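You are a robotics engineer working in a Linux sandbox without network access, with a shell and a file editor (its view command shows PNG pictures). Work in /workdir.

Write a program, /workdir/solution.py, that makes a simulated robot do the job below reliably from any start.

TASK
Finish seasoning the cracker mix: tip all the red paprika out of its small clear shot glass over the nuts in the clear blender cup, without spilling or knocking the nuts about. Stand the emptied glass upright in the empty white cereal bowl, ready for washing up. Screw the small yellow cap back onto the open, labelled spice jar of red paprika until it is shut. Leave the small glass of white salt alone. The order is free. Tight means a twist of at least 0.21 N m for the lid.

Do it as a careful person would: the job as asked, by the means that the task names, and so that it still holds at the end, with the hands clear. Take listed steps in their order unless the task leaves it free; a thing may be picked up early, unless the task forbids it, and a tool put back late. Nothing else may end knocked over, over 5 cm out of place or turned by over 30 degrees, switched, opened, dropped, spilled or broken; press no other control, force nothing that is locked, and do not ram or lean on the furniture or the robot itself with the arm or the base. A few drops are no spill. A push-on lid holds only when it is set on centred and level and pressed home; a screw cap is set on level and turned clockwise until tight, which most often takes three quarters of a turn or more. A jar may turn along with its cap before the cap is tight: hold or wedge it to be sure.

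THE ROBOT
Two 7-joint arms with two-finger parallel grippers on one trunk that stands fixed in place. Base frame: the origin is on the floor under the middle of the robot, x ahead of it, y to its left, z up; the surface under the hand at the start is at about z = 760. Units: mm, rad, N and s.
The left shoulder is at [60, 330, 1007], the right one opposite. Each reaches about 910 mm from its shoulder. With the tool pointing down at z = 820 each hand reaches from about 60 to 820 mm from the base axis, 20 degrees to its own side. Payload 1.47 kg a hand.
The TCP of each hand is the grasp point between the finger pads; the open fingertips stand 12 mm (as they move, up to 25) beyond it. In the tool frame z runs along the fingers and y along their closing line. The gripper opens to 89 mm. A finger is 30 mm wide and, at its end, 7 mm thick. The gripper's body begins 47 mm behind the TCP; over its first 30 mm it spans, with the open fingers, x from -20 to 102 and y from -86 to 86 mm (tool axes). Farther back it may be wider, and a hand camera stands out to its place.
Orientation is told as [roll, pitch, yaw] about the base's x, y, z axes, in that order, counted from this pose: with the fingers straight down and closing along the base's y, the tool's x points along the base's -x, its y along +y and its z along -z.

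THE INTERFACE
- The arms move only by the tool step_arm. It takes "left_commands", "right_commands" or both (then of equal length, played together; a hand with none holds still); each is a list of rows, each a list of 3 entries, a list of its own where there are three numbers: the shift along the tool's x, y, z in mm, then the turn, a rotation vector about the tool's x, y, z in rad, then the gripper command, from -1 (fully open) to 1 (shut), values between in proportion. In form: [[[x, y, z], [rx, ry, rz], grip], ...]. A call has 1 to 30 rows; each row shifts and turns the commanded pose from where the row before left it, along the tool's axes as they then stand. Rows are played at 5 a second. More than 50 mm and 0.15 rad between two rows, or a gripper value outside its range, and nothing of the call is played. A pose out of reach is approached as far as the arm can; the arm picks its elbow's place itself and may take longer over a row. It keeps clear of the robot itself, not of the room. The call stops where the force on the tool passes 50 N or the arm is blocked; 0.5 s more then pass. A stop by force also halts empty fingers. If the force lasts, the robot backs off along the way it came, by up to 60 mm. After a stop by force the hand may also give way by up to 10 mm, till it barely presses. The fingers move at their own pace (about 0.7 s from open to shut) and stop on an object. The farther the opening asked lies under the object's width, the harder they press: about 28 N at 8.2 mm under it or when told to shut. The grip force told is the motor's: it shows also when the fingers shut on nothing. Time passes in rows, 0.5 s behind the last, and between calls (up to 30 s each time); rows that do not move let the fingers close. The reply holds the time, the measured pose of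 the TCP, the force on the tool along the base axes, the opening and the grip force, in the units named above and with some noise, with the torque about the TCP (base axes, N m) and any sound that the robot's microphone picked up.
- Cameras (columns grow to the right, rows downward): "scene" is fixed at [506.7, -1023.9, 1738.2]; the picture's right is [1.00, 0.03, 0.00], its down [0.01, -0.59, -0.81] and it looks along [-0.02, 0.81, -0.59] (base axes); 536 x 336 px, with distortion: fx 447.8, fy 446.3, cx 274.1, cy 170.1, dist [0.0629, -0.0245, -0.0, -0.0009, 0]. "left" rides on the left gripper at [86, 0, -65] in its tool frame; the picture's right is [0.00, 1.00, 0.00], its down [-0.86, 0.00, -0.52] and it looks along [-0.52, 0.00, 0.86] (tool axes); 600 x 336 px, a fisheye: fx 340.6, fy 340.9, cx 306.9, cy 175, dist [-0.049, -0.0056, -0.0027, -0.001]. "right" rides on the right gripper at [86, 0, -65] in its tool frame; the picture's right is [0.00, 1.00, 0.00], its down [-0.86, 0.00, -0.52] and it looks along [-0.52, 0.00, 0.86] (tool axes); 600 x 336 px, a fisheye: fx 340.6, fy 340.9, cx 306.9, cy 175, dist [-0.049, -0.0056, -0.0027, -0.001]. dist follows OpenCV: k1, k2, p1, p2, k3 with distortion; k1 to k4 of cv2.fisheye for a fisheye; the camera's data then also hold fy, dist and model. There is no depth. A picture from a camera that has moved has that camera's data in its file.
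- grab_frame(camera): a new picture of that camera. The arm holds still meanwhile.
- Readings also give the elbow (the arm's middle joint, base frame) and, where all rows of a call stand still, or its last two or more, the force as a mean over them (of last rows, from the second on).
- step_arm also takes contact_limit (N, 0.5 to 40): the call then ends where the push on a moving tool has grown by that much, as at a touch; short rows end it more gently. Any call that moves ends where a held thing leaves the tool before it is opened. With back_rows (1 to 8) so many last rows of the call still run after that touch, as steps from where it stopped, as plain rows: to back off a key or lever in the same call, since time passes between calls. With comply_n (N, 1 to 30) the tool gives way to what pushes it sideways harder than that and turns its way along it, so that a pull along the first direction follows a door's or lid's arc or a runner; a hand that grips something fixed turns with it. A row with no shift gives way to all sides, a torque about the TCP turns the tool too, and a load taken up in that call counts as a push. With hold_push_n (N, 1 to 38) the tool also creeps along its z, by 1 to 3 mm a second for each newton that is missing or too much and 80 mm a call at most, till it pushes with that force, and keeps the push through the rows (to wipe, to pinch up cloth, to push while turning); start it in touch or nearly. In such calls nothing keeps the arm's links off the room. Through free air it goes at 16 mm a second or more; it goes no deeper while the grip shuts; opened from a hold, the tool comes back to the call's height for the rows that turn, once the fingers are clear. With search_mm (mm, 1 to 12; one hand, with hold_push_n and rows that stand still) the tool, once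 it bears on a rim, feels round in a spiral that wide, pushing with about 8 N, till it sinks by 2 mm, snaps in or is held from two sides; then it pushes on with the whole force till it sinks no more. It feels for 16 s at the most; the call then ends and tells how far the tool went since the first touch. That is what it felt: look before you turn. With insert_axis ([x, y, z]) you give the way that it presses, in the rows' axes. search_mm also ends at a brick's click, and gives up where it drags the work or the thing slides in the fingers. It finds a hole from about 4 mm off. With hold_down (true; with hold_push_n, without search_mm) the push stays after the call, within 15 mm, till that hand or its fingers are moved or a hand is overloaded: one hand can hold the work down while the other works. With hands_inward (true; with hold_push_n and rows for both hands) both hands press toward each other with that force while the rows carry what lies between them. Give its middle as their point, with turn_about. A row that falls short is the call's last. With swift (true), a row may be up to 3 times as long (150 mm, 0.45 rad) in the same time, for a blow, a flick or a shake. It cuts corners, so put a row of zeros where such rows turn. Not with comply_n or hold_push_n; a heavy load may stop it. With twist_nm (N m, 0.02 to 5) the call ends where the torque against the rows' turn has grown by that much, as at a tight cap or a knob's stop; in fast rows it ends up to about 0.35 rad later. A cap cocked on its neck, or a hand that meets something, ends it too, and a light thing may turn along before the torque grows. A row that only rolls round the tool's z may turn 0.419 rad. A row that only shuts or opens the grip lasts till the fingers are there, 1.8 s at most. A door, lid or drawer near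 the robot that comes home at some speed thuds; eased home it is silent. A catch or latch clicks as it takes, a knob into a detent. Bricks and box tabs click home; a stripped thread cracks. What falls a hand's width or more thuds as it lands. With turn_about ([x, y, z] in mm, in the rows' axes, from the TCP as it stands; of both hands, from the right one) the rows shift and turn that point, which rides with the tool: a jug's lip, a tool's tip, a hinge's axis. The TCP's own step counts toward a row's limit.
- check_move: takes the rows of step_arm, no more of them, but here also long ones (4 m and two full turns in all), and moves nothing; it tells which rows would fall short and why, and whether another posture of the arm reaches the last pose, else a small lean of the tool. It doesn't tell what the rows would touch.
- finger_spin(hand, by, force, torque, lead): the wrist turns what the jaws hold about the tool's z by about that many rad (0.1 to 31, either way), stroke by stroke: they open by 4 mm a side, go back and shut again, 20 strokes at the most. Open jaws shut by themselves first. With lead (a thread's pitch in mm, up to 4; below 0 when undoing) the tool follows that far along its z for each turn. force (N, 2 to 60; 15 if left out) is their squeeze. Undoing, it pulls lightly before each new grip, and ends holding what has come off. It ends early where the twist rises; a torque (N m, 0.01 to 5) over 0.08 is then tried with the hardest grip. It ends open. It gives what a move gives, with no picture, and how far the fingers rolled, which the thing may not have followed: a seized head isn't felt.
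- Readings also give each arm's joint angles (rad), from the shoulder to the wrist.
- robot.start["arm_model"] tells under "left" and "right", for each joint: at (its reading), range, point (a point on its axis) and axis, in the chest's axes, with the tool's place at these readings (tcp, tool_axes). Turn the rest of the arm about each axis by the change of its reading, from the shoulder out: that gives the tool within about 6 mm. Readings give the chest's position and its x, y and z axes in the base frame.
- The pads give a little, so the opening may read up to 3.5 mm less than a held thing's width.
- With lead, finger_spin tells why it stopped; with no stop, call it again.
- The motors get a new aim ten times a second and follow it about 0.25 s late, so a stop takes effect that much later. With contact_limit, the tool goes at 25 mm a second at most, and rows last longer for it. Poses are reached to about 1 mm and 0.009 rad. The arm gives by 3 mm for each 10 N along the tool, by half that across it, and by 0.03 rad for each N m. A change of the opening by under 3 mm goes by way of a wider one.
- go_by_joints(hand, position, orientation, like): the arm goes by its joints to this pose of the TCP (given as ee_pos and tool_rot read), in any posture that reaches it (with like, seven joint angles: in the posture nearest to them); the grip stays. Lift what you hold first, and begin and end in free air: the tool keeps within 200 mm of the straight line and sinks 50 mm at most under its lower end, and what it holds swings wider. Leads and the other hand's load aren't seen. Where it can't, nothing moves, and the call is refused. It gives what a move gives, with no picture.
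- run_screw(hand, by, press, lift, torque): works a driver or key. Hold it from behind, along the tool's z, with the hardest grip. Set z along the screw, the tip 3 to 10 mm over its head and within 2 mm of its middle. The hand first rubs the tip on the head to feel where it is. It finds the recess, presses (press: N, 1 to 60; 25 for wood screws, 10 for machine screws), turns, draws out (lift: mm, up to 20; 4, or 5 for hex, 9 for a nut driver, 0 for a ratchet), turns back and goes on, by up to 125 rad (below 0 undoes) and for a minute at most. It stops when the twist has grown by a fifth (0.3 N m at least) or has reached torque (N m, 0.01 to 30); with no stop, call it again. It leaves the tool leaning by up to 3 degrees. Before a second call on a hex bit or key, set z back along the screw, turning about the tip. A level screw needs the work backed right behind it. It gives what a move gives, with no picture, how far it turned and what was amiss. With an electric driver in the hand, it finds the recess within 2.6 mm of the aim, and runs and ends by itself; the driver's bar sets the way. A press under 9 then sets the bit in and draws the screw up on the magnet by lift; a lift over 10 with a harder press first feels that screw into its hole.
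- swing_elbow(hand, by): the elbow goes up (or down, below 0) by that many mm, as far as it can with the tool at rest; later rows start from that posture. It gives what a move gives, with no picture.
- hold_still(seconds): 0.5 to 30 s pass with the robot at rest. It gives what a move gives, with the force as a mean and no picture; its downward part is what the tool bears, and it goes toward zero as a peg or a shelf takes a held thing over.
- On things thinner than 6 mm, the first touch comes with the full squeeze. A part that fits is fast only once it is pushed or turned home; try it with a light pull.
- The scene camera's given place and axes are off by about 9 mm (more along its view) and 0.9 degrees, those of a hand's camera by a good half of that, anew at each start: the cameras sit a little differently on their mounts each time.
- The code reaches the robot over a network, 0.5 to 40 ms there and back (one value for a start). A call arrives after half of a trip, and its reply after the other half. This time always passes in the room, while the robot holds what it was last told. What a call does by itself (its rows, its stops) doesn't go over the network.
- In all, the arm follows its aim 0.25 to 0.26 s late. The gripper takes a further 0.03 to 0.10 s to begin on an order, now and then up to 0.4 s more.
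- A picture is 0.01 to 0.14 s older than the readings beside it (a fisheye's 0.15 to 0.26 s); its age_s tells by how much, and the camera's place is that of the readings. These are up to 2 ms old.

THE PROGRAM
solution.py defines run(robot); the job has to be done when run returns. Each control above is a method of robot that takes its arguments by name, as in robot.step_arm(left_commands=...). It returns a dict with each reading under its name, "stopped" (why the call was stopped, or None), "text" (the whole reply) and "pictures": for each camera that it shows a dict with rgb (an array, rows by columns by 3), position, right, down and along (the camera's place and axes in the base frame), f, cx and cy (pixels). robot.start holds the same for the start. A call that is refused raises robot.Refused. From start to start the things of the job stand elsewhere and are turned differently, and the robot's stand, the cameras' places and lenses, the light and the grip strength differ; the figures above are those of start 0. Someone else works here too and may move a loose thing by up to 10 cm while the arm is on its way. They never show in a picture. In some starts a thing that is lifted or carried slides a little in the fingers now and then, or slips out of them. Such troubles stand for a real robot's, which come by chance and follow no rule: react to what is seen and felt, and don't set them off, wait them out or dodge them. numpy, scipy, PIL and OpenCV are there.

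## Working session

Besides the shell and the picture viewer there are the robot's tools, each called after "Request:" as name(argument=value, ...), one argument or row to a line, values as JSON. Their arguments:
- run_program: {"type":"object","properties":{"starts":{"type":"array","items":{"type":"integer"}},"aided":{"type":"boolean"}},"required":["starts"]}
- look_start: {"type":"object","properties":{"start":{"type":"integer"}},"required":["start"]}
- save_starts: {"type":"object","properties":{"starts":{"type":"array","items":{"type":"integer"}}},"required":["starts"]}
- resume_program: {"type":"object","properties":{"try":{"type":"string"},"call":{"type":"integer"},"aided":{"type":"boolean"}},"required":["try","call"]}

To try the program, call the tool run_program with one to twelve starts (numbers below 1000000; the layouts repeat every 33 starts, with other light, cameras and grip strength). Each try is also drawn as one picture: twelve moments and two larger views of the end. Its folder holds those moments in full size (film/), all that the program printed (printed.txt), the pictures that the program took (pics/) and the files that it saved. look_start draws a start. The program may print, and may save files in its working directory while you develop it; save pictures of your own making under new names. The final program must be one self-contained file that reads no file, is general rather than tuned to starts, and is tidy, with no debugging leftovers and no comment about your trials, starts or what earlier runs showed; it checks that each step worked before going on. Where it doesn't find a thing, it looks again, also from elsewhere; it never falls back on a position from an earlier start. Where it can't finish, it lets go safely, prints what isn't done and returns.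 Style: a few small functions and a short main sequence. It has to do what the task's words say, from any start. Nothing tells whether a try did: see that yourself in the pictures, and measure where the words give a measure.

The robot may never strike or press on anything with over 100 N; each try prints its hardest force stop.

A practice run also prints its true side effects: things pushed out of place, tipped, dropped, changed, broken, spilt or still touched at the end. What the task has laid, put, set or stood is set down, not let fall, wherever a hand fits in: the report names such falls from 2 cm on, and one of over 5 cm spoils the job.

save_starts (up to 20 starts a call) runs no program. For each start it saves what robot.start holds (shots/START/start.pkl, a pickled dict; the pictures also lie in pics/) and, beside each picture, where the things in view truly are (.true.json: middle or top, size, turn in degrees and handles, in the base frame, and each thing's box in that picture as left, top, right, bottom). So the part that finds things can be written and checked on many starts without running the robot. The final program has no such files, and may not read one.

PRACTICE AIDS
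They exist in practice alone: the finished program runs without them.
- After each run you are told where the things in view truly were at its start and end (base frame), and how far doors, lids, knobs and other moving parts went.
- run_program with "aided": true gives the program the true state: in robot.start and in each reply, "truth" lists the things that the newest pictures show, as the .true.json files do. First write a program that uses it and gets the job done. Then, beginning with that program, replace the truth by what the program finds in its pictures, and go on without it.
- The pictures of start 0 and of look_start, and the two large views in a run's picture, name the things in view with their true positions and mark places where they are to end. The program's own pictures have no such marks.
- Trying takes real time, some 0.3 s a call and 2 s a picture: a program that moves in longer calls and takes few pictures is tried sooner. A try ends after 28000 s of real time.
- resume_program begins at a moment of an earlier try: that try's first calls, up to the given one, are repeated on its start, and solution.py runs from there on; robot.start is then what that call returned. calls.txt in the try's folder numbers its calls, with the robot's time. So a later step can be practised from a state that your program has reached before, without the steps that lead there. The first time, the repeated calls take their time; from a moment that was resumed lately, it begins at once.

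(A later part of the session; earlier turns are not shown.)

View /workdir/runs/026_start154/film.png

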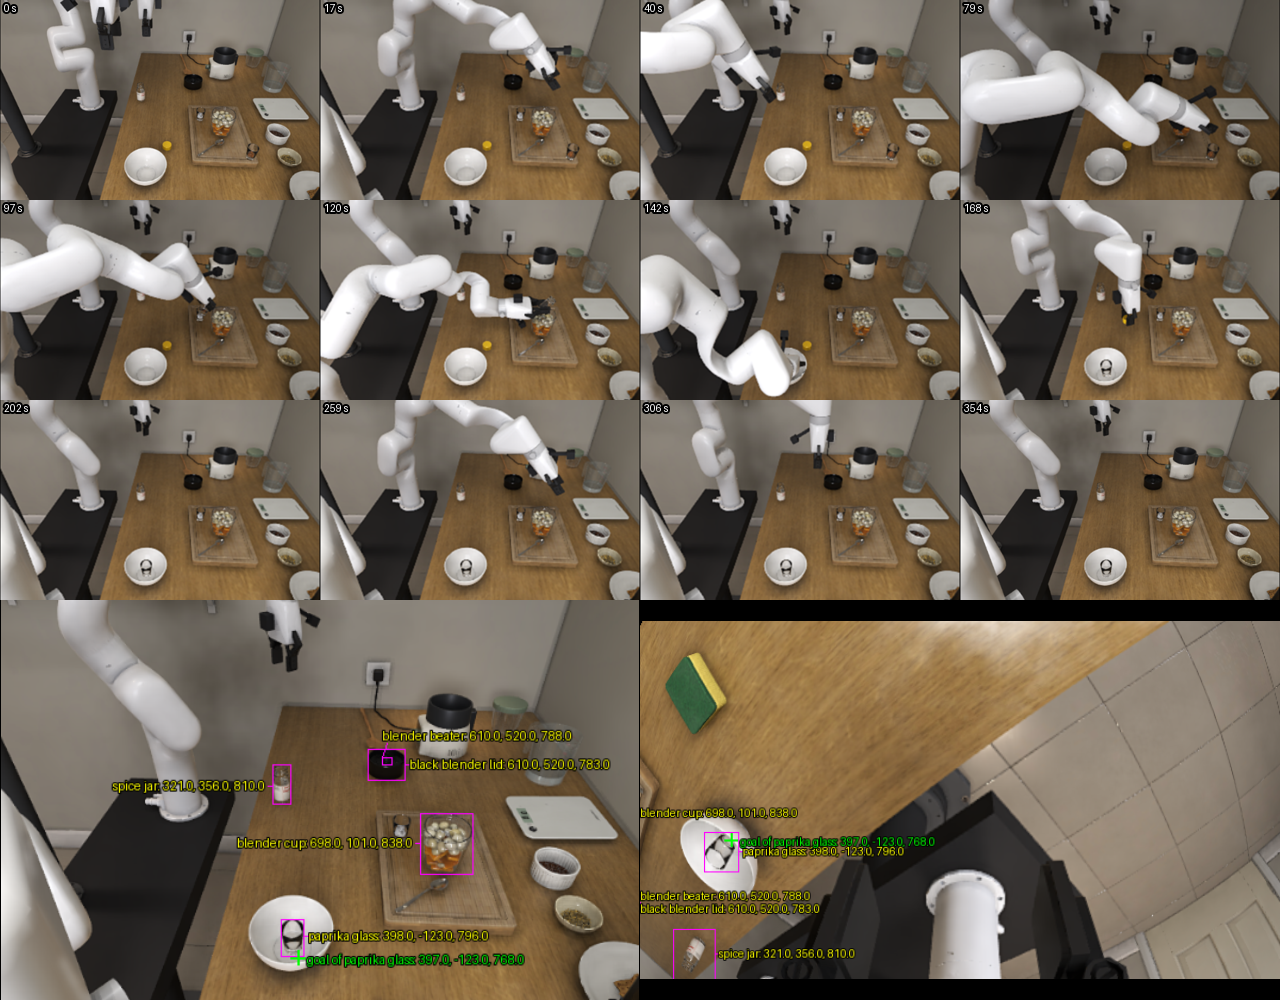

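```bash
cd /workdir && wc -l src/* && cat src/a_head.py src/b_cam.py src/c_arm.py
```

```text
  119 src/a_head.py
   31 src/b_cam.py
  188 src/c_arm.py
  177 src/d_see.py
   84 src/dev_log.py
   27 src/e_survey.py
  125 src/f_glass.py
  163 src/g_cap.py
   41 src/h_main.py
  955 total
"""Tip the paprika over the nuts, stand its glass in the bowl and screw the cap onto the spice jar."""
import contextlib
import functools
import itertools

import cv2
import numpy as np
from scipy.optimize import least_squares
from scipy.signal import fftconvolve
from scipy.spatial.transform import Rotation

# Lengths are in mm. The place of a thing is the middle of its top, in the base frame.
COUNTER = 760.0
BOARD = COUNTER + 28
CLEAR_Z = 990.0  # a hand at this height passes over everything in the work area
RADIUS = {"cup": 53, "paprika": 20.5, "salt": 20.5, "jar": 21.5, "cap": 19.5, "bowl": 75}
HEIGHT = {"cup": 100, "paprika": 56, "salt": 56, "jar": 100, "cap": 18, "bowl": 68}
BOWL_DEPTH = 60
GLASS_RINGS = [(20.2, 0), (15, -42)]
RINGS = {"cup": [(47, 1)], "paprika": GLASS_RINGS, "salt": GLASS_RINGS, "cap": [(18.5, -1)], "bowl": [(73.7, -1)],
         "jar": [(15.5, -1), (18, -6), (20.5, -27), (20.5, -42)]}  # radius and height over the top of the circles that show
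LIKENESS = {"cap": 0.35, "bowl": 0.32, "cup": 0.25, "salt": 0.26, "paprika": 0.23, "jar": 0.17}  # least score; plainest first
HELD_RINGS = {"paprika": [(19.2, 0), (15.3, -37)], "cap": [(18.4, -0.5), (19, -17.5)]}
STIFFNESS = {"paprika": (0.008, 0.01, 0.05, 0.1), "cap": (0.003, 0.02, 0.05, 0.4)}  # against slides: up, out, across, turning
TIGHT = 0.21  # N m
MAST = np.array([-115.0, 0.0, 0.0])  # the pole on the robot's trunk
UP = np.array([0.0, 0.0, 1.0])
FINGERS_DOWN = np.diag([-1.0, 1.0, -1.0])
POUR, STAND, SHUT = "tip the paprika over the nuts", "stand the glass in the bowl", "screw the cap tight"


class Trouble(Exception):
    """A step did not work."""


class NoWay(Trouble):
    """The robot refused a move, and nothing has moved."""


# ---------------------------------------------------------------- geometry

def heading(azimuth):
    return np.array([np.cos(azimuth), np.sin(azimuth), 0.0])


def wrap(angle):
    return (angle + np.pi) % (2 * np.pi) - np.pi


def level(pos, z):
    return np.r_[pos[:2], z]


def apart(a, b):
    return np.hypot(*(a - b)[:2])


def tool(azimuth, lean=0.0):
    """Tool axes with the camera on the side of azimuth and the fingers leaning out that way (below 0: away from it)."""
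    return Rotation.from_euler("ZY", [azimuth, -lean]).as_matrix() @ np.diag([1.0, -1.0, -1.0])


@functools.cache
def hand_points(opening):
    """Points on the fingers, links, body and camera of a hand, in tool axes."""
    half = opening / 2
    boxes = [(-23, 23, -50, 50, -55, -47), (-59, -35, -19, 19, -121, -77),
             (77, 111, -14, 14, -95, -61), (37, 85, -6, 6, -120, -88)]
    for x, y, back, front in ((29, 53, -80, -60), (35, 53, -120, -85), (38, 48, -150, -120), (42, 50, -260, -150)):
        boxes += [(-x, x, 10 - y, y - 10, back, front), (10 - x, x - 10, -y, y, back, front)]
    for s in (1, -1):
        boxes += [(-16, 16, s * half, s * (half + 7), 10, 22), (-16, 16, s * half, s * (half + 14), -28, 10)]
        boxes += [(-8, 8, s * (half + y), s * (half + y), z - 8, z) for y, z in ((24, -29), (36, -38), (48, -47))]
    grids = [[np.linspace(a, b, 2 + int(abs(b - a) / 12)) for a, b in np.reshape(box, (3, 2))] for box in boxes]
    return np.array([point for grid in grids for point in itertools.product(*grid)])


def clearance(points, things, ignore):
    """The least distance of the points from the things, each taken as an upright cylinder."""
    least = np.inf
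    for name in things.keys() - set(ignore):
        offset = points - things[name]
        beside, above = np.hypot(offset[:, 0], offset[:, 1]) - RADIUS[name], offset[:, 2]
        gap = np.where((beside > 0) & (above > 0), np.hypot(beside, above), np.maximum(beside, above))
        least = min(least, gap.min())
    return least


def forward(model, angles):
    """TCP, tool axes, joint places and joint axes in the chest's frame, for a stack of postures."""
    rot, shift = np.tile(np.eye(3), (len(angles), 1, 1)), np.zeros((len(angles), 3))
    places, axes = [], []
    for point, axis, turn in zip(model["point"], np.array(model["axis"]), (angles - model["at"]).T):
        places.append(rot @ point + shift)
        axes.append(rot @ axis)
        rot = rot @ Rotation.from_rotvec(turn[:, None] * axis).as_matrix()
        shift = places[-1] - rot @ point
    return rot @ model["tcp"] + shift, rot @ np.transpose(model["tool_axes"]), np.stack(places, 1), np.stack(axes, 1)


def easy_posture(model, pos, rot):
    """The least strained posture for a pose in the chest's frame: its strain, joint angles and joint places."""
    low, high = np.transpose(model["range"])
    angles = np.random.default_rng(0).uniform([-1.5, -0.5, -1, 0.5, -2.5, 0, -2.5], [1.5, 1, 1, 2.5, 2.5, 2, 2.5], (200, 7))
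    for _ in range(40):
        tcp, axes, places, hinges = forward(model, angles)
        error = np.c_[pos - tcp, 200 * Rotation.from_matrix(rot @ axes.transpose(0, 2, 1)).as_rotvec()]
        slope = np.concatenate([np.cross(hinges, tcp[:, None] - places), 200 * hinges], 2)
        step = (slope @ np.linalg.solve(slope.transpose(0, 2, 1) @ slope + 100 * np.eye(6), error[..., None]))[..., 0]
        step /= np.maximum(1, np.abs(step).max(1, keepdims=True) / 0.3)
        angles = np.clip(angles + step, low + 0.05, high - 0.05)
    near_limits = np.maximum(0, 0.5 - np.minimum(angles - low, high - angles)).sum(1)
    low_wrist = np.maximum(0, -140 - places[:, 4, 2])
    strain = 4 * near_limits + low_wrist / 20 + angles[:, 2] ** 2 + 0.1 * np.abs(angles[:, 4]) - places[:, 3, 2] / 300
    strain[np.linalg.norm(error, axis=1) > 1] = np.inf
    best = strain.argmin()
    return strain[best], angles[best], places[best]


# ---------------------------------------------------------------- cameras

def remount(picture, mount):
    """The picture with its camera shifted (mm) and turned (mrad) on the mount."""
    axes = np.stack([picture["right"], picture["down"], picture["along"]], 1)
    right, down, along = (axes @ Rotation.from_rotvec(mount[3:] / 1000).as_matrix()).T
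    return dict(picture, position=picture["position"] + axes @ mount[:3], right=right, down=down, along=along)


def bend(picture, angle):
    return np.polyval([*picture["dist"][::-1], 1], angle ** 2)


def project(picture, points):
    offset = points - picture["position"]
    x, y, z = offset @ picture["right"], offset @ picture["down"], offset @ picture["along"]
    radius = np.hypot(x, y) + 1e-9
    angle = np.arctan2(radius, z)
    scale = angle * bend(picture, np.minimum(angle, 1.2)) / radius
    return np.stack([picture["cx"] + picture["f"] * x * scale, picture["cy"] + picture["fy"] * y * scale], -1)


def rays(picture, pixels):
    x, y = (pixels[:, 0] - picture["cx"]) / picture["f"], (pixels[:, 1] - picture["cy"]) / picture["fy"]
    angle = radius = np.hypot(x, y) + 1e-9
    for _ in range(6):
        angle = radius / bend(picture, angle)
    local = np.c_[x * np.sin(angle) / radius, y * np.sin(angle) / radius, np.cos(angle)]
    return local @ np.stack([picture["right"], picture["down"], picture["along"]])


# ---------------------------------------------------------------- the arms

class Arm:
    """One arm with its gripper and camera. Both arms share the newest readings."""

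    def __init__(self, robot, name, readings):
        self.robot, self.name, self.readings = robot, name, readings
        self.side = 1 if name == "left" else -1
        self.model = robot.start["arm_model"][name]
        self.chest = np.array(robot.start["chest position"])
        self.shoulder = self.chest + self.model["point"][0]
        self.command = -1.0
        self.mount = None
        self.load = self.source = self.top = self.lean = None

    def read(self, key):
        return np.array(self.readings[f"{self.name}_{key}"], float)

    @property
    def pos(self):
        return self.read("ee_pos")

    @property
    def rot(self):
        return Rotation.from_euler("xyz", self.read("tool_rot")).as_matrix() @ FINGERS_DOWN

    def bearing(self, pos):
        return np.arctan2(*(pos - self.shoulder)[1::-1])

    def posture(self, pos, rot):
        return easy_posture(self.model, pos - self.chest, rot)[1]

    def wrist(self, pos, rot):
        """Where the wrist joint is when the arm stretches out to a pose."""
        behind = pos - 247 * rot[:, 2]
        across = rot[:, :2] @ rot[:, :2].T @ (behind - self.shoulder)
        return behind - 76 * across / np.linalg.norm(across)

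    def slack(self, pos, rot):
        """How much farther the arm could stretch at a pose."""
        return 649 - np.linalg.norm(self.wrist(pos, rot) - self.shoulder)

    def room(self, poses, opening, things, floor, ignore=()):
        """The least distance of hand and wrist from the things at these poses; none if the hand dips under floor."""
        hand = np.concatenate([pos + hand_points(opening) @ rot.T for pos, rot in poses])
        if hand[:, 2].min() < floor:
            return -np.inf
        wrists = np.array([self.wrist(*pose) for pose in poses])
        return min(clearance(hand, things, ignore), clearance(wrists, things, ignore) - 55)

    def call(self, control, **arguments):
        try:
            self.readings.update(getattr(self.robot, control)(**arguments))
        except self.robot.Refused as refusal:
            raise NoWay(f"{control} was refused: {refusal}") from None
        return self.readings["stopped"]

    def rows(self, poses, step, turn):
        pos, rot, rows = self.pos, self.rot, []
        for goal, axes in poses:
            spin = Rotation.from_matrix(rot.T @ axes).as_rotvec()
            count = int(max(np.linalg.norm(goal - pos) / step, np.linalg.norm(spin) / turn)) + 1
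            for _ in range(count):
                rows.append([(rot.T @ (goal - pos) / count).tolist(), (spin / count).tolist(), self.command])
                rot = rot @ Rotation.from_rotvec(spin / count).as_matrix()
            pos = goal
        return rows

    def play(self, rows, **options):
        """Play rows; tell why they were stopped, if they were."""
        for first in range(0, len(rows), 30):
            if self.call("step_arm", **{f"{self.name}_commands": rows[first:first + 30]}, **options):
                break
        return self.readings["stopped"]

    def can_follow(self, poses):
        rows = self.rows(poses, 400, 1.0)
        return "every row is in reach" in self.robot.check_move(**{f"{self.name}_commands": rows})["text"]

    def move(self, *poses, step=35, turn=0.14, within=6, **options):
        """Go through the poses in straight lines and make sure of arriving."""
        goal, axes = poses[-1]
        for way in (poses, poses[-1:], poses[-1:]):
            if self.play(self.rows(way, step, turn), **options):
                raise Trouble(f"the {self.name} arm was stopped: {self.readings['stopped']}")
            miss = max(np.linalg.norm(goal - self.pos), 100 * Rotation.from_matrix(self.rot.T @ axes).magnitude())
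            if miss < within or miss > 20:
                break
        if miss > within + 2.5:
            raise Trouble(f"the {self.name} arm fell {miss:.0f} mm short")

    def near_body(self, pos):
        """The point at travelling height on the way from the shoulder to pos where the arm can swing freely."""
        out = self.shoulder + min(apart(pos, self.shoulder), 600) * heading(self.bearing(pos))
        return level(out, max(pos[2], CLEAR_Z))

    def swing(self, pos, rot, like):
        if self.call("go_by_joints", hand=self.name, position=pos.tolist(), like=like.tolist(),
                     orientation=Rotation.from_matrix(rot @ FINGERS_DOWN).as_euler("xyz").tolist()):
            raise Trouble(f"the {self.name} arm was stopped: {self.readings['stopped']}")

    def travel(self, pos, rot, like=None):
        """Rise, and swing by the joints to a pose at travelling height; if no way is found, by a point ahead of the shoulder."""
        if np.linalg.norm(self.near_body(self.pos) - self.pos) > 25:
            self.move((level(self.pos, max(self.pos[2], CLEAR_Z)), self.rot), (self.near_body(self.pos), self.rot), within=55)
        try:
            self.swing(pos, rot, self.posture(pos, rot) if like is None else like)
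        except NoWay:
            if like is not None:
                raise
            ahead = self.shoulder + [400, 0, 60], tool(0)
            self.swing(*ahead, self.posture(*ahead))
            self.swing(pos, rot, self.posture(pos, rot))

    def approach(self, pos, azimuth, lean=0.0):
        """Come to a pose from above, by way of an untwisted posture with the fingers down."""
        self.travel(self.near_body(pos), tool(azimuth))
        self.move((level(pos, max(pos[2], CLEAR_Z - 30)), tool(azimuth, lean)), (pos, tool(azimuth, lean)))

    def park(self):
        home = np.array([320.0, 540 * self.side, 1080])
        if np.linalg.norm(home - self.pos) > 20:
            self.travel(home, tool(self.bearing(home)))

    def open(self, width):
        self.command = 1 - 2 * width / 89
        self.play([[[0, 0, 0], [0, 0, 0], self.command]])

    def holds(self, name):
        return self.command == 1 and abs(self.read("grip_width") - (2 * RADIUS[name] - 1)) < 4

    def grip(self, name):
        self.open(0)
        if not self.holds(name):
            raise Trouble(f"the fingers missed the {name}")

    def take(self, name, place, azimuth, lean, z):
        """Grip a thing and lift it."""
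        self.grip(name)
        self.load, self.top, self.lean = name, self.rot.T @ (place - self.pos), lean
        self.source = place - HEIGHT[name] * UP, azimuth, lean
        self.move((level(self.pos, z), self.rot), step=15)
        self.check_load()

    def check_load(self):
        """Make sure that the hand still has its load and see how that sits in the fingers; give the picture."""
        picture = self.look()
        if not self.holds(self.load):
            raise Trouble(f"the {self.load} slipped out of the fingers")
        self.top, self.lean = fit_held(picture, self.pos, self.rot, self.load, self.top, self.lean)
        return picture

    def has_paprika(self):
        return redness_inside(self.check_load(), self.pos, self.rot, self.top, self.lean) > 0.16

    def resting_pose(self, spot, azimuth, lean):
        """The pose with this heading and lean that puts the load's foot on a spot."""
        rot = tool(azimuth, lean)
        return spot - rot @ (self.top - HEIGHT[self.load] * glass_axes(self.lean)[0]), rot

    def touch_down(self, z, limit):
        if not self.play(self.rows([(level(self.pos, z), self.rot)], 1.5, 0.1), contact_limit=limit) or not self.holds(self.load):
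            raise Trouble(f"the {self.load} did not come to rest in the hand")

    def set_down(self, pos, rot):
        """Lower the load toward a pose until it stands, and let go."""
        self.move((pos + 28 * UP, rot), step=20, within=1)
        self.touch_down(pos[2] - 15, 3)
        note("set down", (self.pos - pos).round(1))
        self.open(57)
        self.load = None

    def put_back(self):
        """Stand the load where it came from, as upright as the arm's reach lets it be."""
        spot, azimuth, first_lean = self.source
        poses = [self.resting_pose(spot, azimuth, lean) for lean in np.linspace(self.lean, first_lean, 8)]
        pos, rot = next((pose for pose in poses if self.slack(*pose) > 10), poses[-1])
        over = level(self.pos, max(self.pos[2], CLEAR_Z - 20))
        self.move((over, self.rot), (over, rot), (level(pos, CLEAR_Z - 20), rot), step=25, within=15)
        self.set_down(pos, rot)

    def look(self):
        self.call("hold_still", seconds=0.5)
        picture = self.robot.grab_frame(camera=self.name)["pictures"][self.name]
        picture = picture if self.mount is None else remount(picture, self.mount)
        return without_hand(picture, self.pos, self.rot, self.read("grip_width"), self.command == 1)
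```

```bash
cd /workdir && cat src/g_cap.py src/h_main.py src/dev_log.py
```

```text
# ---------------------------------------------------------------- the cap and the jar

def holding_poses(jar, azimuth):
    """The holding hand over, before and round the jar, nearly level and low enough to leave room for the other."""
    return [(jar + over * UP - short * heading(azimuth), tool(azimuth, np.radians(lean)))
            for over, short, lean in ((110, 60, 55), (10, 37, 80), (-46, 12, 80))]


def stroke(capper, jar, azimuth):
    """First and last heading of a clockwise stroke that keeps clear of the holding hand and of the wrist's limit."""
    limit = wrap(capper.bearing(jar) + np.pi - azimuth)
    if limit > 0:
        return azimuth + min(0.5, limit - 0.3), azimuth - 0.5
    return azimuth + 0.5, azimuth + max(-0.5, limit + 0.3)


def plan_jar_hold(arms, things):
    """The ways to hold the jar, best first: the holding arm, the capping arm, and the holder's heading and posture."""
    jar, options = things["jar"], []
    for (holder, capper), slant in itertools.product((arms, arms[::-1]), np.radians(np.arange(0, 111, 10))):
        azimuth = -holder.side * slant
        pos, rot = holding_poses(jar, azimuth)[2]
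        first, last = stroke(capper, jar, azimuth)
        if capper.slack(level(jar, CLEAR_Z), tool(0)) < 10 or first - last < 0.4:
            continue
        strain, angles, places = easy_posture(holder.model, pos - holder.chest, rot)
        forearm = holder.chest + np.linspace(places[3], places[4], 6)
        room = min(clearance(pos + hand_points(65) @ rot.T, things, ["jar", "cap"]), clearance(forearm, things, []) - 55,
                   *(min(apart(point, MAST) - 110, apart(point, capper.shoulder) - 160) for point in forearm))
        if room > 8 and np.isfinite(strain):
            options.append((strain + max(0, 1 - room / 40) - (first - last), holder, capper, azimuth, angles))
    return [option[1:] for option in sorted(options, key=lambda option: option[0])]


def pick_cap(arm, things):
    bearing, over = arm.bearing(things["cap"]), 8 * UP

    def room(azimuth):
        pose = things["cap"] + over, tool(azimuth)
        return min(arm.room([pose], 62, things, COUNTER, ignore=["cap"]), 30) - 3 * abs(azimuth - bearing)

    azimuth = max(bearing + np.radians(np.arange(-120, 121, 10)), key=room)
    rot = tool(azimuth)
    arm.open(62)
    arm.travel(level(things["cap"], CLEAR_Z), rot)
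    things["cap"] = sight(arm, "cap", things["cap"])
    arm.move((things["cap"] + 60 * UP, rot), within=1.5)
    things["cap"] = sight(arm, "cap", things["cap"], allowed=5)
    arm.move((things["cap"] + over, rot), step=15, within=1, contact_limit=8)
    arm.take("cap", things["cap"], azimuth, 0.0, 930)


def hold_jar(arm, holds, things):
    """Close the hand round the jar in the first of the holds that the arm gets to; tell its heading."""
    arm.open(65)
    for azimuth, posture in holds:
        poses = holding_poses(things["jar"], azimuth)
        with contextlib.suppress(Trouble):
            arm.travel(*poses[0], like=posture)
            if arm.can_follow(poses[1:]):
                break
        note("  no hold at", np.degrees(azimuth).round())
    else:
        raise Trouble("the holding hand cannot get at the jar")
    note("holder", arm.name, np.degrees(azimuth).round(), posture.round(1))
    things["jar"] = sight(arm, "jar", things["jar"])
    arm.move(holding_poses(things["jar"], azimuth)[1], step=25, within=1.5)
    sight(arm, "jar", things["jar"], allowed=6)
    arm.move(holding_poses(things["jar"], azimuth)[2], step=15, within=1, contact_limit=8)
    arm.grip("jar")
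    return azimuth


def cap_height(arm, jar):
    """How far the held cap's top is over the jar's mouth."""
    return (arm.pos + arm.rot @ arm.top - jar)[2]


def seat_cap(arm, jar, azimuth):
    """Set the cap level onto the neck, feeling round for it if it lands on the rim; tell where the neck is."""
    arm.move((level(jar, CLEAR_Z), tool(azimuth)), step=25, within=1.5)
    jar = (jar + sight(arm, "jar", jar, allowed=5)) / 2
    arm.move((jar + 60 * UP, tool(azimuth)), step=25)
    arm.check_load()
    rot = tool(azimuth, arm.lean if abs(arm.lean) > 0.09 else 0)
    arm.move((jar + 27 * UP - rot @ arm.top, rot), step=15, within=0.7)
    arm.touch_down(arm.pos[2] - 30, 4)
    note("touch", arm.pos - jar, cap_height(arm, jar))
    if cap_height(arm, jar) > 11:
        arm.play([[[0, 0, 0], [0, 0, 0], 1]] * 5, hold_push_n=8, search_mm=4)
        note("search", arm.pos - jar, cap_height(arm, jar), arm.readings["stopped"])
    if cap_height(arm, jar) > 11:
        raise Trouble("the cap does not go over the neck")
    return (jar + level(arm.pos + arm.rot @ arm.top, jar[2])) / 2


def regrip(arm, jar, azimuth):
    arm.open(50)
    arm.move((jar + 12 * UP, tool(azimuth)), within=1.5)
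    arm.grip("cap")


def turn_cap(arm, jar, start, end, angle, **options):
    """Turn the cap in strokes from one heading to another until it stops or has gone by angle; tell how far it went."""
    count, turned = int(abs(start - end) / 0.1) + 1, 0
    while turned < angle:
        regrip(arm, jar, start)
        stopped = arm.play([[[0, 0, 0], [0, 0, (start - end) / count], 1]] * count, **options)
        turned += Rotation.from_matrix(tool(start).T @ arm.rot).magnitude()
        if stopped:
            break
    return turned


def twist(capper, holder):
    """The clockwise torque on the cap, as the mean of what the two hands feel."""
    capper.call("hold_still", seconds=0.5)
    return (capper.read("torque")[2] - holder.read("torque")[2]) / 2


def tighten(capper, holder):
    """Turn on in small steps until the twist is well over what counts as tight; tell the twist."""
    rest, felt = np.mean([twist(capper, holder) for _ in range(3)]), [0]
    while len(felt) < 14 and np.mean(felt[-2:]) < TIGHT + 0.09:
        capper.play([[[0, 0, 0], [0, 0, 0.04], 1]])
        felt.append(twist(capper, holder) - rest)
    note("tighten", round(rest, 2), np.round(felt, 2), capper.read("torque"), holder.read("torque"))
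    return np.mean(felt[-2:])


def screw_cap(capper, holder, azimuth, jar):
    first, last = stroke(capper, jar, azimuth)
    jar = seat_cap(capper, jar, first)
    capper.load = None
    turned = turn_cap(capper, jar, first, last, 12, hold_push_n=5, twist_nm=0.18)
    regrip(capper, jar, first)
    capper.top, capper.lean = fit_held(capper.look(), capper.pos, capper.rot, "cap", np.array([0, 0, 8.0]), 0.0)
    note("turned", np.degrees(turned).round(), cap_height(capper, jar), capper.lean)
    if turned < 2 or cap_height(capper, jar) > 9 or tighten(capper, holder) < TIGHT + 0.03:
        turn_cap(capper, jar, last, first, turned + 1)
        capper.load = "cap"
        raise Trouble("the cap did not take the thread")
    capper.open(60)


def close_jar(arms, things, to_do):
    options = plan_jar_hold(arms, things)
    if not options:
        raise Trouble("the hands cannot get at the jar together")
    holder, capper = options[0][:2]
    pick_cap(capper, things)
    waiting = np.array([470, np.clip(things["jar"][1] + 250 * capper.side, -300, 520), CLEAR_Z])
    aside = waiting, tool(capper.bearing(waiting))
    capper.move(aside, step=25)
    azimuth = hold_jar(holder, [option[2:] for option in options if option[0] is holder], things)
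    screw_cap(capper, holder, azimuth, things["jar"])
    to_do.remove(SHUT)
    capper.move((level(capper.pos, CLEAR_Z), capper.rot), aside, step=25)
    holder.open(65)
    holder.move(*holding_poses(things["jar"], azimuth)[1::-1], step=20)
    sight(holder, "cap", things["jar"] + 4 * UP)


# ---------------------------------------------------------------- the job

def let_go(arms):
    """Put back what the hands carry, open them and draw them out of the way, the upper hand first."""
    for arm in sorted(arms, key=lambda arm: -arm.pos[2]):
        with contextlib.suppress(Trouble):
            if arm.load and arm.holds(arm.load):
                arm.put_back()
            elif arm.command == 1:
                arm.open(60)
            arm.load = None
            arm.park()


def season(arms, things, to_do):
    arm = pick_glass(arms, things)
    if POUR in to_do and pour(arm, things):
        to_do.remove(POUR)
    stand_in_bowl(arm, things)
    to_do.remove(STAND)


def run(robot):
    readings = dict(robot.start)
    arms = [Arm(robot, name, readings) for name in ("left", "right")]
    to_do, things, surveys = [POUR, STAND, SHUT], None, itertools.count()
    for job, goal, needed in ((season, STAND, {"paprika", "salt", "cup", "bowl"}), (close_jar, SHUT, {"cap", "jar"})):
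        for _ in range(4):
            if goal not in to_do:
                break
            try:
                things = things or survey(arms, next(surveys))
                if missing := needed - things.keys():
                    raise Trouble(f"not found: {', '.join(sorted(missing))}")
                job(arms, things, to_do)
            except Trouble as trouble:
                print(f"Trouble: {trouble}")
                dev_trouble(arms)
                things = None
            let_go(arms)
    print(f"Not done: {', '.join(to_do)}" if to_do else "Done")


# ---- development wrapper
import pickle, sys, time, traceback
np.set_printoptions(suppress=True,linewidth=200,precision=2)
LOG=[]; TRUTH={}; NOW=[0]; GUIDE=False
NAMES={'paprika glass':'paprika','blender cup':'cup','spice jar':'jar','lid':'cap','cereal bowl':'bowl','salt glass':'salt'}
def note(*a): print(f'[{NOW[0]:.0f}]',*a)
def note_truth(r):
    NOW[0]=r.get('time_s') or NOW[0]
    for t in r.get('truth',[]):
        if t['name'] in NAMES and 'centre' in t: TRUTH[NAMES[t['name']]]=dict(t,time=NOW[0])
        if t['name']=='bowl': TRUTH['bowl']=dict(t,centre=[t['top'][0],t['top'][1],794],tilt=0,time=NOW[0])
def true_top(n): return np.array(TRUTH[n]['centre'],float)+HEIGHT[n]/2*UP if n in TRUTH else np.full(3,np.nan)
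def stack(f,n=5):
    tag=[]
    while f and len(tag)<n:
        if not f.f_code.co_name.startswith('dev_'): tag.append(f.f_code.co_name)
        f=f.f_back
    return tag
_call=Arm.call
def dev_call(self,control,**k):
    r=_call(self,control,**k); note_truth(self.readings); self.readings.pop('truth',None)
    if self.load and control=='step_arm':
        t=TRUTH.get(self.load); o=f"true {self.rot.T@(np.array(t['centre'])-self.pos)} tilt {t['tilt']}" if t and t['time']==NOW[0] else ''
        note('   .',f'tool {np.degrees(np.arccos(min(1,-self.rot[2,2]))):.0f}','w',self.read('grip_width'),'f',self.read('finger_force'),o)
    return r
Arm.call=dev_call
_look=Arm.look
def dev_look(self):
    got=[]; robot=self.robot
    class Tap:
        Refused=robot.Refused
        def __getattr__(s,n): return getattr(robot,n)
        def grab_frame(s,**k): got.append(robot.grab_frame(**k)); return got[0]
    self.robot=Tap()
    try: p=_look(self)
    finally: self.robot=robot
    note_truth(got[0]); raw=got[0]['pictures'][self.name]
    LOG.append(dict(tag=stack(sys._getframe(1)),hand=self.name,pic=dict(raw,rgb=cv2.imencode('.png',raw['rgb'])[1]),mount=self.mount,pos=self.pos,rot=self.rot,width=float(self.read('grip_width')),loaded=self.command==1,load=self.load,top=self.top,lean=self.lean,truth={k:dict(v) for k,v in TRUTH.items()},time=NOW[0]))
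    return p
Arm.look=dev_look
_locate=locate
def dev_locate(pictures,name,near,reach):
    place,score=_locate(pictures,name,near,reach); tag=stack(sys._getframe(1))
    LOG[-1].update(name=name,near=near,reach=reach,place=place,score=score)
    n='paprika' if name=='salt' else name
    note(f'#{len(LOG)-1} locate',name,tag[:2],f'score {score:.2f} shift {apart(place,near):.1f} err',(place-true_top(n))[:2])
    if GUIDE and (apart(place,true_top(n))>3 or score<0.15) and apart(near,true_top(n))<reach+2: note('   GUIDED'); return level(true_top(n),near[2]),1
    return place,score
locate=dev_locate
_find_all=find_all
def dev_find_all(pictures):
    th=_find_all(pictures)
    note('missing',{n:s for n,s in SCORES.items() if n not in th}) if len(th)<6 else 0
    note('found',{n:(SCORES[n],(p-true_top(n)).round(1).tolist() if TRUTH else p.tolist()) for n,p in th.items()})
    for n in TRUTH if GUIDE else []:
        if n not in th or np.linalg.norm(th[n]-true_top(n))>6: note('   GUIDED',n); th[n]=true_top(n)
    return th
find_all=dev_find_all
_fit=fit_held
def dev_fit(picture,pos,rot,name,top,lean):
    t,l=_fit(picture,pos,rot,name,top,lean); o=''
    if name in TRUTH: o=f"true {rot.T@(np.array(TRUTH[name]['centre'])-pos)} tilt {TRUTH[name]['tilt']} tool {np.degrees(np.arccos(min(1,-rot[2,2]))):.0f}"
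    note(f'#{len(LOG)-1} held',name,'centre',t-HEIGHT[name]/2*glass_axes(l)[0],f'lean {np.degrees(l):.0f}',o); return t,l
fit_held=dev_fit
_red_share=redness_inside
def dev_red(*a):
    r=_red_share(*a); note(f'red {r:.4f}'); return r
redness_inside=dev_red
def dev_trouble(arms):
    e=sys.exc_info()[1]; rd=arms[0].readings
    note('at',[f.name+':'+str(f.lineno) for f in traceback.extract_tb(e.__traceback__) if not f.name.startswith('dev_')][1:],[l[:250] for l in rd['text'].split('\n') if not l.startswith(('left_','right_','chest','time_s','truth'))][:6])
    note([(a.pos,a.read('grip_width'),a.read('joint angles')) for a in arms],{k:(v['centre'],v['tilt']) for k,v in TRUTH.items()})
_run=run
def run(robot):
    note_truth(robot.start)
    import io
    out=io.StringIO()
    try:
        with contextlib.redirect_stdout(out): _run(robot)
    finally:
        pickle.dump(LOG,open('log.pkl','wb')); open('full.txt','w').write(out.getvalue())
        print('\n'.join(l[:260] for l in out.getvalue().split('\n') if any(k in l for k in ('Trouble','one','] at','missing'))))
```

```bash
cd /workdir && cat src/d_see.py src/e_survey.py src/f_glass.py
```

```text
def blank_out(picture, points):
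    """The picture with the outline of the points marked as hidden."""
    outline = cv2.convexHull(project(picture, points).astype(np.int32))
    return dict(picture, free=cv2.fillConvexPoly(picture["free"].copy(), outline, 0))


def without_hand(picture, pos, rot, opening, loaded):
    """The picture with the fingers, and what they hold, marked as hidden."""
    picture = dict(picture, free=np.full(picture["rgb"].shape[:2], 255, np.uint8))
    points = hand_points(int(opening))
    points = points[points[:, 2] > -46]
    for part in [np.r_[points, [[25, 0, 25]]]] if loaded else [points[points[:, 1] > 0], points[points[:, 1] < 0]]:
        picture = blank_out(picture, pos + part @ rot.T)
    return dict(picture, free=cv2.erode(picture["free"], np.ones((5, 5), np.uint8), borderValue=0))


def plane(low, high, z, step):
    """A level grid of points."""
    x, y = np.meshgrid(np.arange(low[0], high[0], step), np.arange(low[1], high[1], step), indexing="ij")
    return np.stack([x, y, np.full_like(x, z)], -1)


def sample(picture, points):
    """The picture's colours at a grid of points in space, and which of them are in sight."""
    pixels = project(picture, points).astype(np.float32)
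    return (cv2.remap(picture["rgb"].astype(np.float32), pixels, None, cv2.INTER_LINEAR),
            cv2.remap(picture["free"], pixels, None, cv2.INTER_NEAREST) > 0)


def wood_grain(picture):
    """Marks in the counter's grain: their places, their descriptors and their pixels."""
    grid = plane(picture["position"] - 420, picture["position"] + 420, COUNTER, 0.8)
    colours, seen = sample(picture, grid)
    grey = np.log(colours.mean(-1) + 20)
    grey = np.clip(128 + 500 * (grey - cv2.GaussianBlur(grey, (0, 0), 12)), 0, 255).astype(np.uint8)
    finder = cv2.SIFT_create(3000, contrastThreshold=0.02, enable_precise_upscale=True)
    marks, descriptors = finder.detectAndCompute(grey, cv2.erode(seen.astype(np.uint8), np.ones((15, 15), np.uint8)))
    places = grid[0, 0] + 0.8 * np.array([[*mark.pt[::-1], 0] for mark in marks])
    return places, descriptors, project(picture, places)


def calibrate(pictures):
    """The camera's shift and turn on its mount that make the pictures agree on the counter's grain."""
    marks, pairs = [wood_grain(picture) for picture in pictures], []
    for i, j in itertools.combinations(range(len(pictures)), 2):
        matches = np.array([(a.queryIdx, a.trainIdx) for a, b in cv2.BFMatcher().knnMatch(marks[i][1], marks[j][1], 2)
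                            if a.distance < 0.8 * b.distance and apart(marks[i][0][a.queryIdx], marks[j][0][a.trainIdx]) < 40])
        if len(matches):
            pairs.append((i, j, marks[i][2][matches[:, 0]], marks[j][2][matches[:, 1]]))

    def on_counter(picture, pixels):
        ways = rays(picture, pixels)
        return picture["position"][:2] + ways[:, :2] * (COUNTER - picture["position"][2]) / ways[:, 2:]

    def misfit(mount, tolerance):
        moved = [remount(picture, mount) for picture in pictures]
        gaps = np.concatenate([on_counter(moved[i], a) - on_counter(moved[j], b) for i, j, a, b in pairs]) / tolerance
        squares = (gaps ** 2).sum(1, keepdims=True) + 1e-9
        return np.r_[(gaps * np.sqrt(np.log1p(squares) / squares)).ravel(), mount / [4, 4, 4, 10, 10, 10]]

    mount = np.zeros(6)
    for tolerance in (5, 2, 0.7):
        mount = least_squares(misfit, mount, args=(tolerance,)).x
    return mount


def edges(colours, blur):
    """Edges as complex numbers of doubled angle, so that light to dark and dark to light count alike."""
    shades = cv2.GaussianBlur(np.log(colours.astype(np.float32) + 25), (0, 0), blur)
    slope = cv2.Sobel(shades, -1, 0, 1, scale=1 / 8) + 1j * cv2.Sobel(shades, -1, 1, 0, scale=1 / 8)
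    return (slope ** 2).mean(-1) / ((np.abs(slope) ** 2).mean(-1) + 0.035 ** 2)


def offsets(grid, reach):
    """The steps of the grid up to reach, as complex numbers."""
    step = grid[1, 0, 0] - grid[0, 0, 0]
    span = step * np.arange(-int(reach / step), int(reach / step) + 1)
    return span[:, None] + 1j * span + 1e-9


def ring_map(pictures, grid, radius):
    """How well the pictures together show a level circle round each point of the grid."""
    offset = offsets(grid, radius + 4)
    band = np.exp(-0.5 * ((np.abs(offset) - radius) / 1.2) ** 2)
    found, views = 0, 0
    for picture in pictures:
        colours, seen = sample(picture, grid)
        found, views = found + seen * edges(colours, 0.8), views + seen
    along = fftconvolve(found, band * (offset.conj() / np.abs(offset)) ** 2, "same").real
    return along / (fftconvolve(views, band, "same") + 0.3 * len(pictures) ** 0.5 * band.sum())


def tint_map(pictures, grid, radius):
    """The shares of red, green and blue round each point of the grid, and the brightness."""
    disc = 1.0 * (np.abs(offsets(grid, radius)) < radius)
    total, views = 0, 0
    for picture in pictures:
        colours, seen = sample(picture, grid)
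        total, views = total + seen[..., None] * colours, views + seen
    mean = (cv2.filter2D(total, -1, disc) + 1) / (cv2.filter2D(views.astype(np.float32), -1, disc)[..., None] + 1)
    return *np.moveaxis(mean / mean.sum(-1, keepdims=True), -1, 0), mean.mean(-1)


def likeness(pictures, name, grid):
    """How much it looks as if the top of the thing were at each point of the grid."""
    score = np.mean([ring_map(pictures, grid + height * UP, radius) for radius, height in RINGS[name]], 0)
    if name == "cap":
        red, green, blue, _ = tint_map(pictures, grid, 14)
        return score * np.clip((green - blue - 0.1) / 0.1, 0, 1)
    if name == "cup":
        return score * np.clip(tint_map(pictures, grid - 15 * UP, 25)[3] / 70, 0, 1)
    if name in ("paprika", "salt"):
        red, green, blue, _ = tint_map(pictures, grid - 40 * UP, 8)
        white = np.clip((0.16 - red + blue) / 0.06, 0, 1)
        return score * (white if name == "salt" else 1 - white)
    return score


def find_all(pictures):
    """The places of the things in the work area. Each one that is found is blanked out, as it hides what is behind it."""
    things = {}
    for name, least in LIKENESS.items():
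        supports = (COUNTER,) if name in ("jar", "bowl") else (COUNTER, BOARD)
        grids = np.array([plane((170, -620), (960, 500), support + HEIGHT[name], 1.5) for support in supports])
        score = np.array([likeness(pictures, name, grid) for grid in grids]) * (np.abs(grids[..., 0] - 565) < 365)
        for other, place in things.items():
            score *= np.linalg.norm((grids - place)[..., :2], axis=-1) > RADIUS[name] + RADIUS[other] - 6
        SCORES[name] = round(float(score.max()), 2)
        if score.max() > least:
            things[name] = grids.reshape(-1, 3)[score.argmax()]
            body = things[name] + [(RADIUS[name] + 4) * heading(turn) - drop * UP
                                   for turn in np.arange(0, 6.3, 0.4) for drop in (0, HEIGHT[name])]
            pictures = [blank_out(picture, body) for picture in pictures]
    return things
SCORES = {}


def locate(pictures, name, near, reach):
    """The best place for a thing within reach of near, and its likeness there."""
    margin = reach + RADIUS[name] + 6
    grid = plane(near - margin, near + margin, near[2], 0.5 if margin < 80 else 1.0)
    score = likeness(pictures, name, grid) * (np.linalg.norm(grid - near, axis=-1) < reach)
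    return grid.reshape(-1, 3)[score.argmax()], score.max()


def glass_axes(lean):
    """For a thing that is upright when the tool has this lean: its up and its outward direction in tool axes."""
    return np.array([[np.sin(lean), 0 * lean, -np.cos(lean)], [np.cos(lean), 0 * lean, np.sin(lean)]])


def fit_held(picture, pos, rot, name, top, lean):
    """Where a held thing has slid to between the fingers: its top in tool axes, and the lean that stands it upright."""
    field = edges(picture["rgb"], 1.2).astype(np.complex64)[..., None].view(np.float32)
    turns = np.linspace(0, 2 * np.pi, 60, endpoint=False)[:, None]
    ways, best = np.r_[glass_axes(lean), [[0, 1, 0]]], np.zeros(4)
    for spans, counts in (((13, 8, 1.5, 0.6), (13, 15, 5, 25)), ((2, 1, 0.4, 0.05), (7, 7, 3, 7))):
        slides = best + np.array(list(itertools.product(*(np.linspace(-s, s, n) for s, n in zip(spans, counts)))))
        tops = top + slides[:, None, :3] @ ways
        up, out = glass_axes(lean + slides[:, 3]).transpose(0, 2, 1)[:, :, None]
        score = -np.linalg.norm(slides * STIFFNESS[name], axis=1)
        for radius, height in HELD_RINGS[name]:
            ring = tops + height * up + radius * (np.cos(turns) * out + np.sin(turns) * [0, 1, 0])
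            pixels = project(picture, pos + ring @ rot.T).astype(np.float32)
            across = (np.roll(pixels, 1, 1) - np.roll(pixels, -1, 1)) @ [1, 1j]
            found = cv2.remap(field, pixels, None, cv2.INTER_LINEAR) @ [1, 1j]
            score += (found * (across / np.abs(across)) ** 2).real.mean(1) / len(HELD_RINGS[name])
        best = slides[score.argmax()]
    return (top + best[:3] @ ways) * [1, 0, 1], lean + best[3]


def redness_inside(picture, pos, rot, top, lean):
    """By how much the reddest spot along the bottom and the pouring side of the held glass is redder than the wood around."""
    colours = cv2.GaussianBlur(picture["rgb"].astype(np.float32), (0, 0), 1) + 10
    redness = np.log(colours[..., 0] / colours[..., 1])
    strip = plane((-21, -8), (21, 8), 0, 0.25)
    mouth = top + strip[..., :1] * glass_axes(lean)[1] + strip[..., 1:2] * [0, 1, 0]
    return sample(dict(picture, rgb=redness), pos + mouth @ rot.T)[0].max() - np.median(redness[picture["free"] > 0])
def survey(arms, attempt):
    """Look at the whole work area with both hands, from other places at each attempt, and find the things."""
    views = ((480, 115, 1080, -np.pi, 0), (420, -20, 1100, -np.pi / 2, 0), (330, 120, 1100, -0.7, 0.4),
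             (360, 290, 1080, 0.3, 0.35), (720, 65, 1040, -0.2, 0.7), (610, 195, 1040, np.pi / 2, 0))
    shift, pictures = min(attempt, 1) * 35 * heading(2.4 * attempt), []
    arms[1].park()
    for arm in arms:
        taken = []
        for x, y, z, azimuth, lean in views:
            arm.travel(shift + [x, 55 + arm.side * y, z], tool(arm.side * azimuth, lean))
            taken.append(arm.look())
        arm.park()
        if arm.mount is None:
            arm.mount = calibrate(taken)
            taken = [remount(picture, arm.mount) for picture in taken]
        pictures += taken
    return find_all(pictures)


def sight(arm, name, near, allowed=12):
    """The place of a thing in a new picture, if it is no farther than allowed from where it was."""
    place, score = locate([arm.look()], name, near, allowed + 30)
    if score < LIKENESS[name] or apart(place, near) > allowed:
        raise Trouble(f"the {name} is not where it should be")
    return place


# ---------------------------------------------------------------- the paprika glass

def gripping_poses(glass, azimuth, lean):
    """The hand where its camera looks into the glass, straight over the grip, and at the grip, clear of the board."""
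    pos, rot = level(glass - 7 * heading(azimuth), max(glass[2] - 5, BOARD + 29)), tool(azimuth, lean)
    return [(level(pos - 37 * heading(azimuth), glass[2] + 57), rot), (level(pos, glass[2] + 52), rot), (pos, rot)]


def plan_glass_grip(arms, things):
    """The arm, heading and lean that reach the glass with the most room; a lean of 55 degrees suits the pouring best."""
    options = []
    for arm, azimuth, lean in itertools.product(arms, np.radians(np.arange(-90, 91, 3)), (45, 50, 55, 60)):
        poses = gripping_poses(things["paprika"], azimuth, np.radians(lean))
        slack = arm.slack(*poses[2])
        if slack > -1 and (room := arm.room(poses, 54, things, BOARD, ignore=["paprika"])) > -5:
            score = min(slack, room, 22) - 0.8 * abs(lean - 55) - 3 * abs(azimuth - arm.bearing(poses[2][0]))
            options.append((score, arm, azimuth, np.radians(lean)))
    if not options:
        raise Trouble("no hand can get at the paprika glass")
    return max(options, key=lambda option: option[0])[1:]


def pick_glass(arms, things):
    """Grip the glass by its rim and lift it; tell the arm."""
    arm, *grip = plan_glass_grip(arms, things)
    note("grip", arm.name, np.degrees(grip).round())
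    arm.open(54)
    arm.approach(gripping_poses(things["paprika"], *grip)[0][0] + 90 * UP - 30 * heading(grip[0]), *grip)
    things["paprika"] = sight(arm, "paprika", things["paprika"])
    arm.move(gripping_poses(things["paprika"], *grip)[0], step=25, within=1.5)
    things["paprika"] = sight(arm, "paprika", things["paprika"], allowed=5)
    arm.move(*gripping_poses(things["paprika"], *grip)[1:], step=10, within=1, contact_limit=8)
    arm.take("paprika", things["paprika"], *grip, CLEAR_Z - 20)
    if arm.top[0] < -9:
        raise Trouble("the glass has slid to the edge of the fingers")
    return arm


def tipping_poses(arm, cup, azimuth, last, back):
    """The hand's poses that tip the glass toward the wrist, between the fingers, with its lip low over the cup."""
    lip, hand, poses = arm.top + 19 * glass_axes(arm.lean)[1], hand_points(40), []
    floor = np.where(hand[:, 2] > -30, cup[2] + 7, BOARD + 21)  # for the fingers, and for the rest of the hand
    for angle, over, beyond in ((75, 55, -70), (85, 28, -25), (95, 15, 0), (105, 14, 10 - back / 3), (120, 14, 10 - back / 2),
                                (132, 16, 10 - back * 0.8), (last, 16, 10 - back)):
        rot = tool(azimuth + np.pi, arm.lean - np.radians(angle))
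        pos = cup + over * UP + beyond * heading(azimuth) - rot @ lip
        poses.append((level(pos, max(pos[2], (floor - hand @ rot[2]).max())), rot))
    return poses


def plan_pour(arm, things):
    """The way to the cup and the steepest tipping over it that the arm has room for."""
    cup, bearing = things["cup"], arm.bearing(things["cup"])
    stage = arm.near_body(cup - 110 * heading(bearing))
    azimuths = bearing + arm.side * np.radians([35, -35, 20, -20, 50, -50, 0])
    for last, back, azimuth in itertools.product((150, 143, 137), (0, 9, 18, 27), azimuths):
        tipping = tipping_poses(arm, cup, azimuth, last, back)
        coming = [(stage, tool(bearing)), (stage, tool(azimuth + np.pi))]
        if arm.room(tipping, 40, things, BOARD, ignore=["paprika"]) > 5 and arm.can_follow(coming + tipping):
            note("pour az", last, back, np.degrees(azimuth - bearing).round())
            return coming, tipping
    raise Trouble("the glass cannot be tipped over the cup")


def pour(arm, things):
    """Tip the glass over the middle of the cup, again if it turned in the fingers or some stays in it; tell if it is empty."""
    for _ in range(3):
        bearing = arm.bearing(things["cup"])
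        arm.move((level(things["cup"] - 110 * heading(bearing), CLEAR_Z), tool(bearing, np.radians(33))), step=25, turn=0.1)
        things["cup"] = sight(arm, "cup", things["cup"], allowed=110)
        arm.check_load()
        coming, tipping = plan_pour(arm, things)
        arm.move(*coming, step=25)
        arm.move(tipping[0], step=20, turn=0.06, within=2)
        sight(arm, "cup", things["cup"], allowed=7)
        arm.move(tipping[1], step=20, turn=0.06, within=2)
        arm.move(*tipping[2:], step=6, turn=0.025)
        arm.call("hold_still", seconds=2)
        arm.move(*tipping[-2::-1], *coming[::-1], step=25, turn=0.1)
        if not arm.has_paprika() and tipping[-1][1][2] @ glass_axes(arm.lean)[0] < np.cos(np.radians(120)):
            return True
    return not arm.has_paprika()


def standing_pose(arm, bowl, azimuth):
    """The pose that puts the held glass's foot in the middle of the bowl, as upright as the bowl's rim lets it be."""
    for lean in arm.lean - np.radians(np.arange(20)):
        pos, rot = arm.resting_pose(bowl - BOWL_DEPTH * UP, azimuth, lean)
        hand = pos + hand_points(57) @ rot.T - bowl
        if hand[np.abs(np.hypot(hand[:, 0], hand[:, 1]) - RADIUS["bowl"]) < 8, 2].min() > 5:
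            break
    return pos, rot


def plan_standing(arm, things):
    """The heading for setting the glass into the bowl, and a pose that looks into the bowl."""
    options = []
    for azimuth in np.radians(np.arange(-120, 121, 15)):
        pos, rot = standing_pose(arm, things["bowl"], azimuth)
        view = level(pos - 110 * heading(azimuth), CLEAR_Z), tool(azimuth, np.radians(33))
        folded = min(apart(arm.wrist(*pose), arm.shoulder) for pose in (view, (pos, rot))) - 200
        room = min(arm.room([(pos, rot)], 57, things, BOARD, ignore=["bowl", "paprika"]), arm.slack(pos, rot), folded, 40)
        options.append((room - 5 * abs(azimuth - arm.bearing(pos)), azimuth, [view, (pos + 90 * UP, rot), (pos, rot)]))
    for _, azimuth, way in sorted(options, key=lambda option: -option[0])[:6]:
        if arm.can_follow(way):
            return azimuth, way[0]
    raise Trouble("the hand cannot get into the bowl")


def stand_in_bowl(arm, things):
    arm.move(plan_standing(arm, things)[1])
    things["bowl"] = sight(arm, "bowl", things["bowl"], allowed=110)
    azimuth, view = plan_standing(arm, things)
    pos, rot = standing_pose(arm, things["bowl"], azimuth)
    arm.move((pos + 90 * UP, rot), step=25)
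    things["bowl"] = sight(arm, "bowl", things["bowl"])
    arm.check_load()
    arm.set_down(*standing_pose(arm, things["bowl"], azimuth))
    arm.move((arm.pos + 60 * UP, arm.rot), (view[0] + 40 * heading(azimuth), view[1]), step=20)
    standing = things["bowl"] + (HEIGHT["paprika"] - BOWL_DEPTH) * UP
    things["paprika"], score = locate([arm.look()], "salt", standing, 25)  # against the bowl the empty glass looks white
    if score < 0.3:
        raise Trouble("the glass does not stand upright in the bowl")
```

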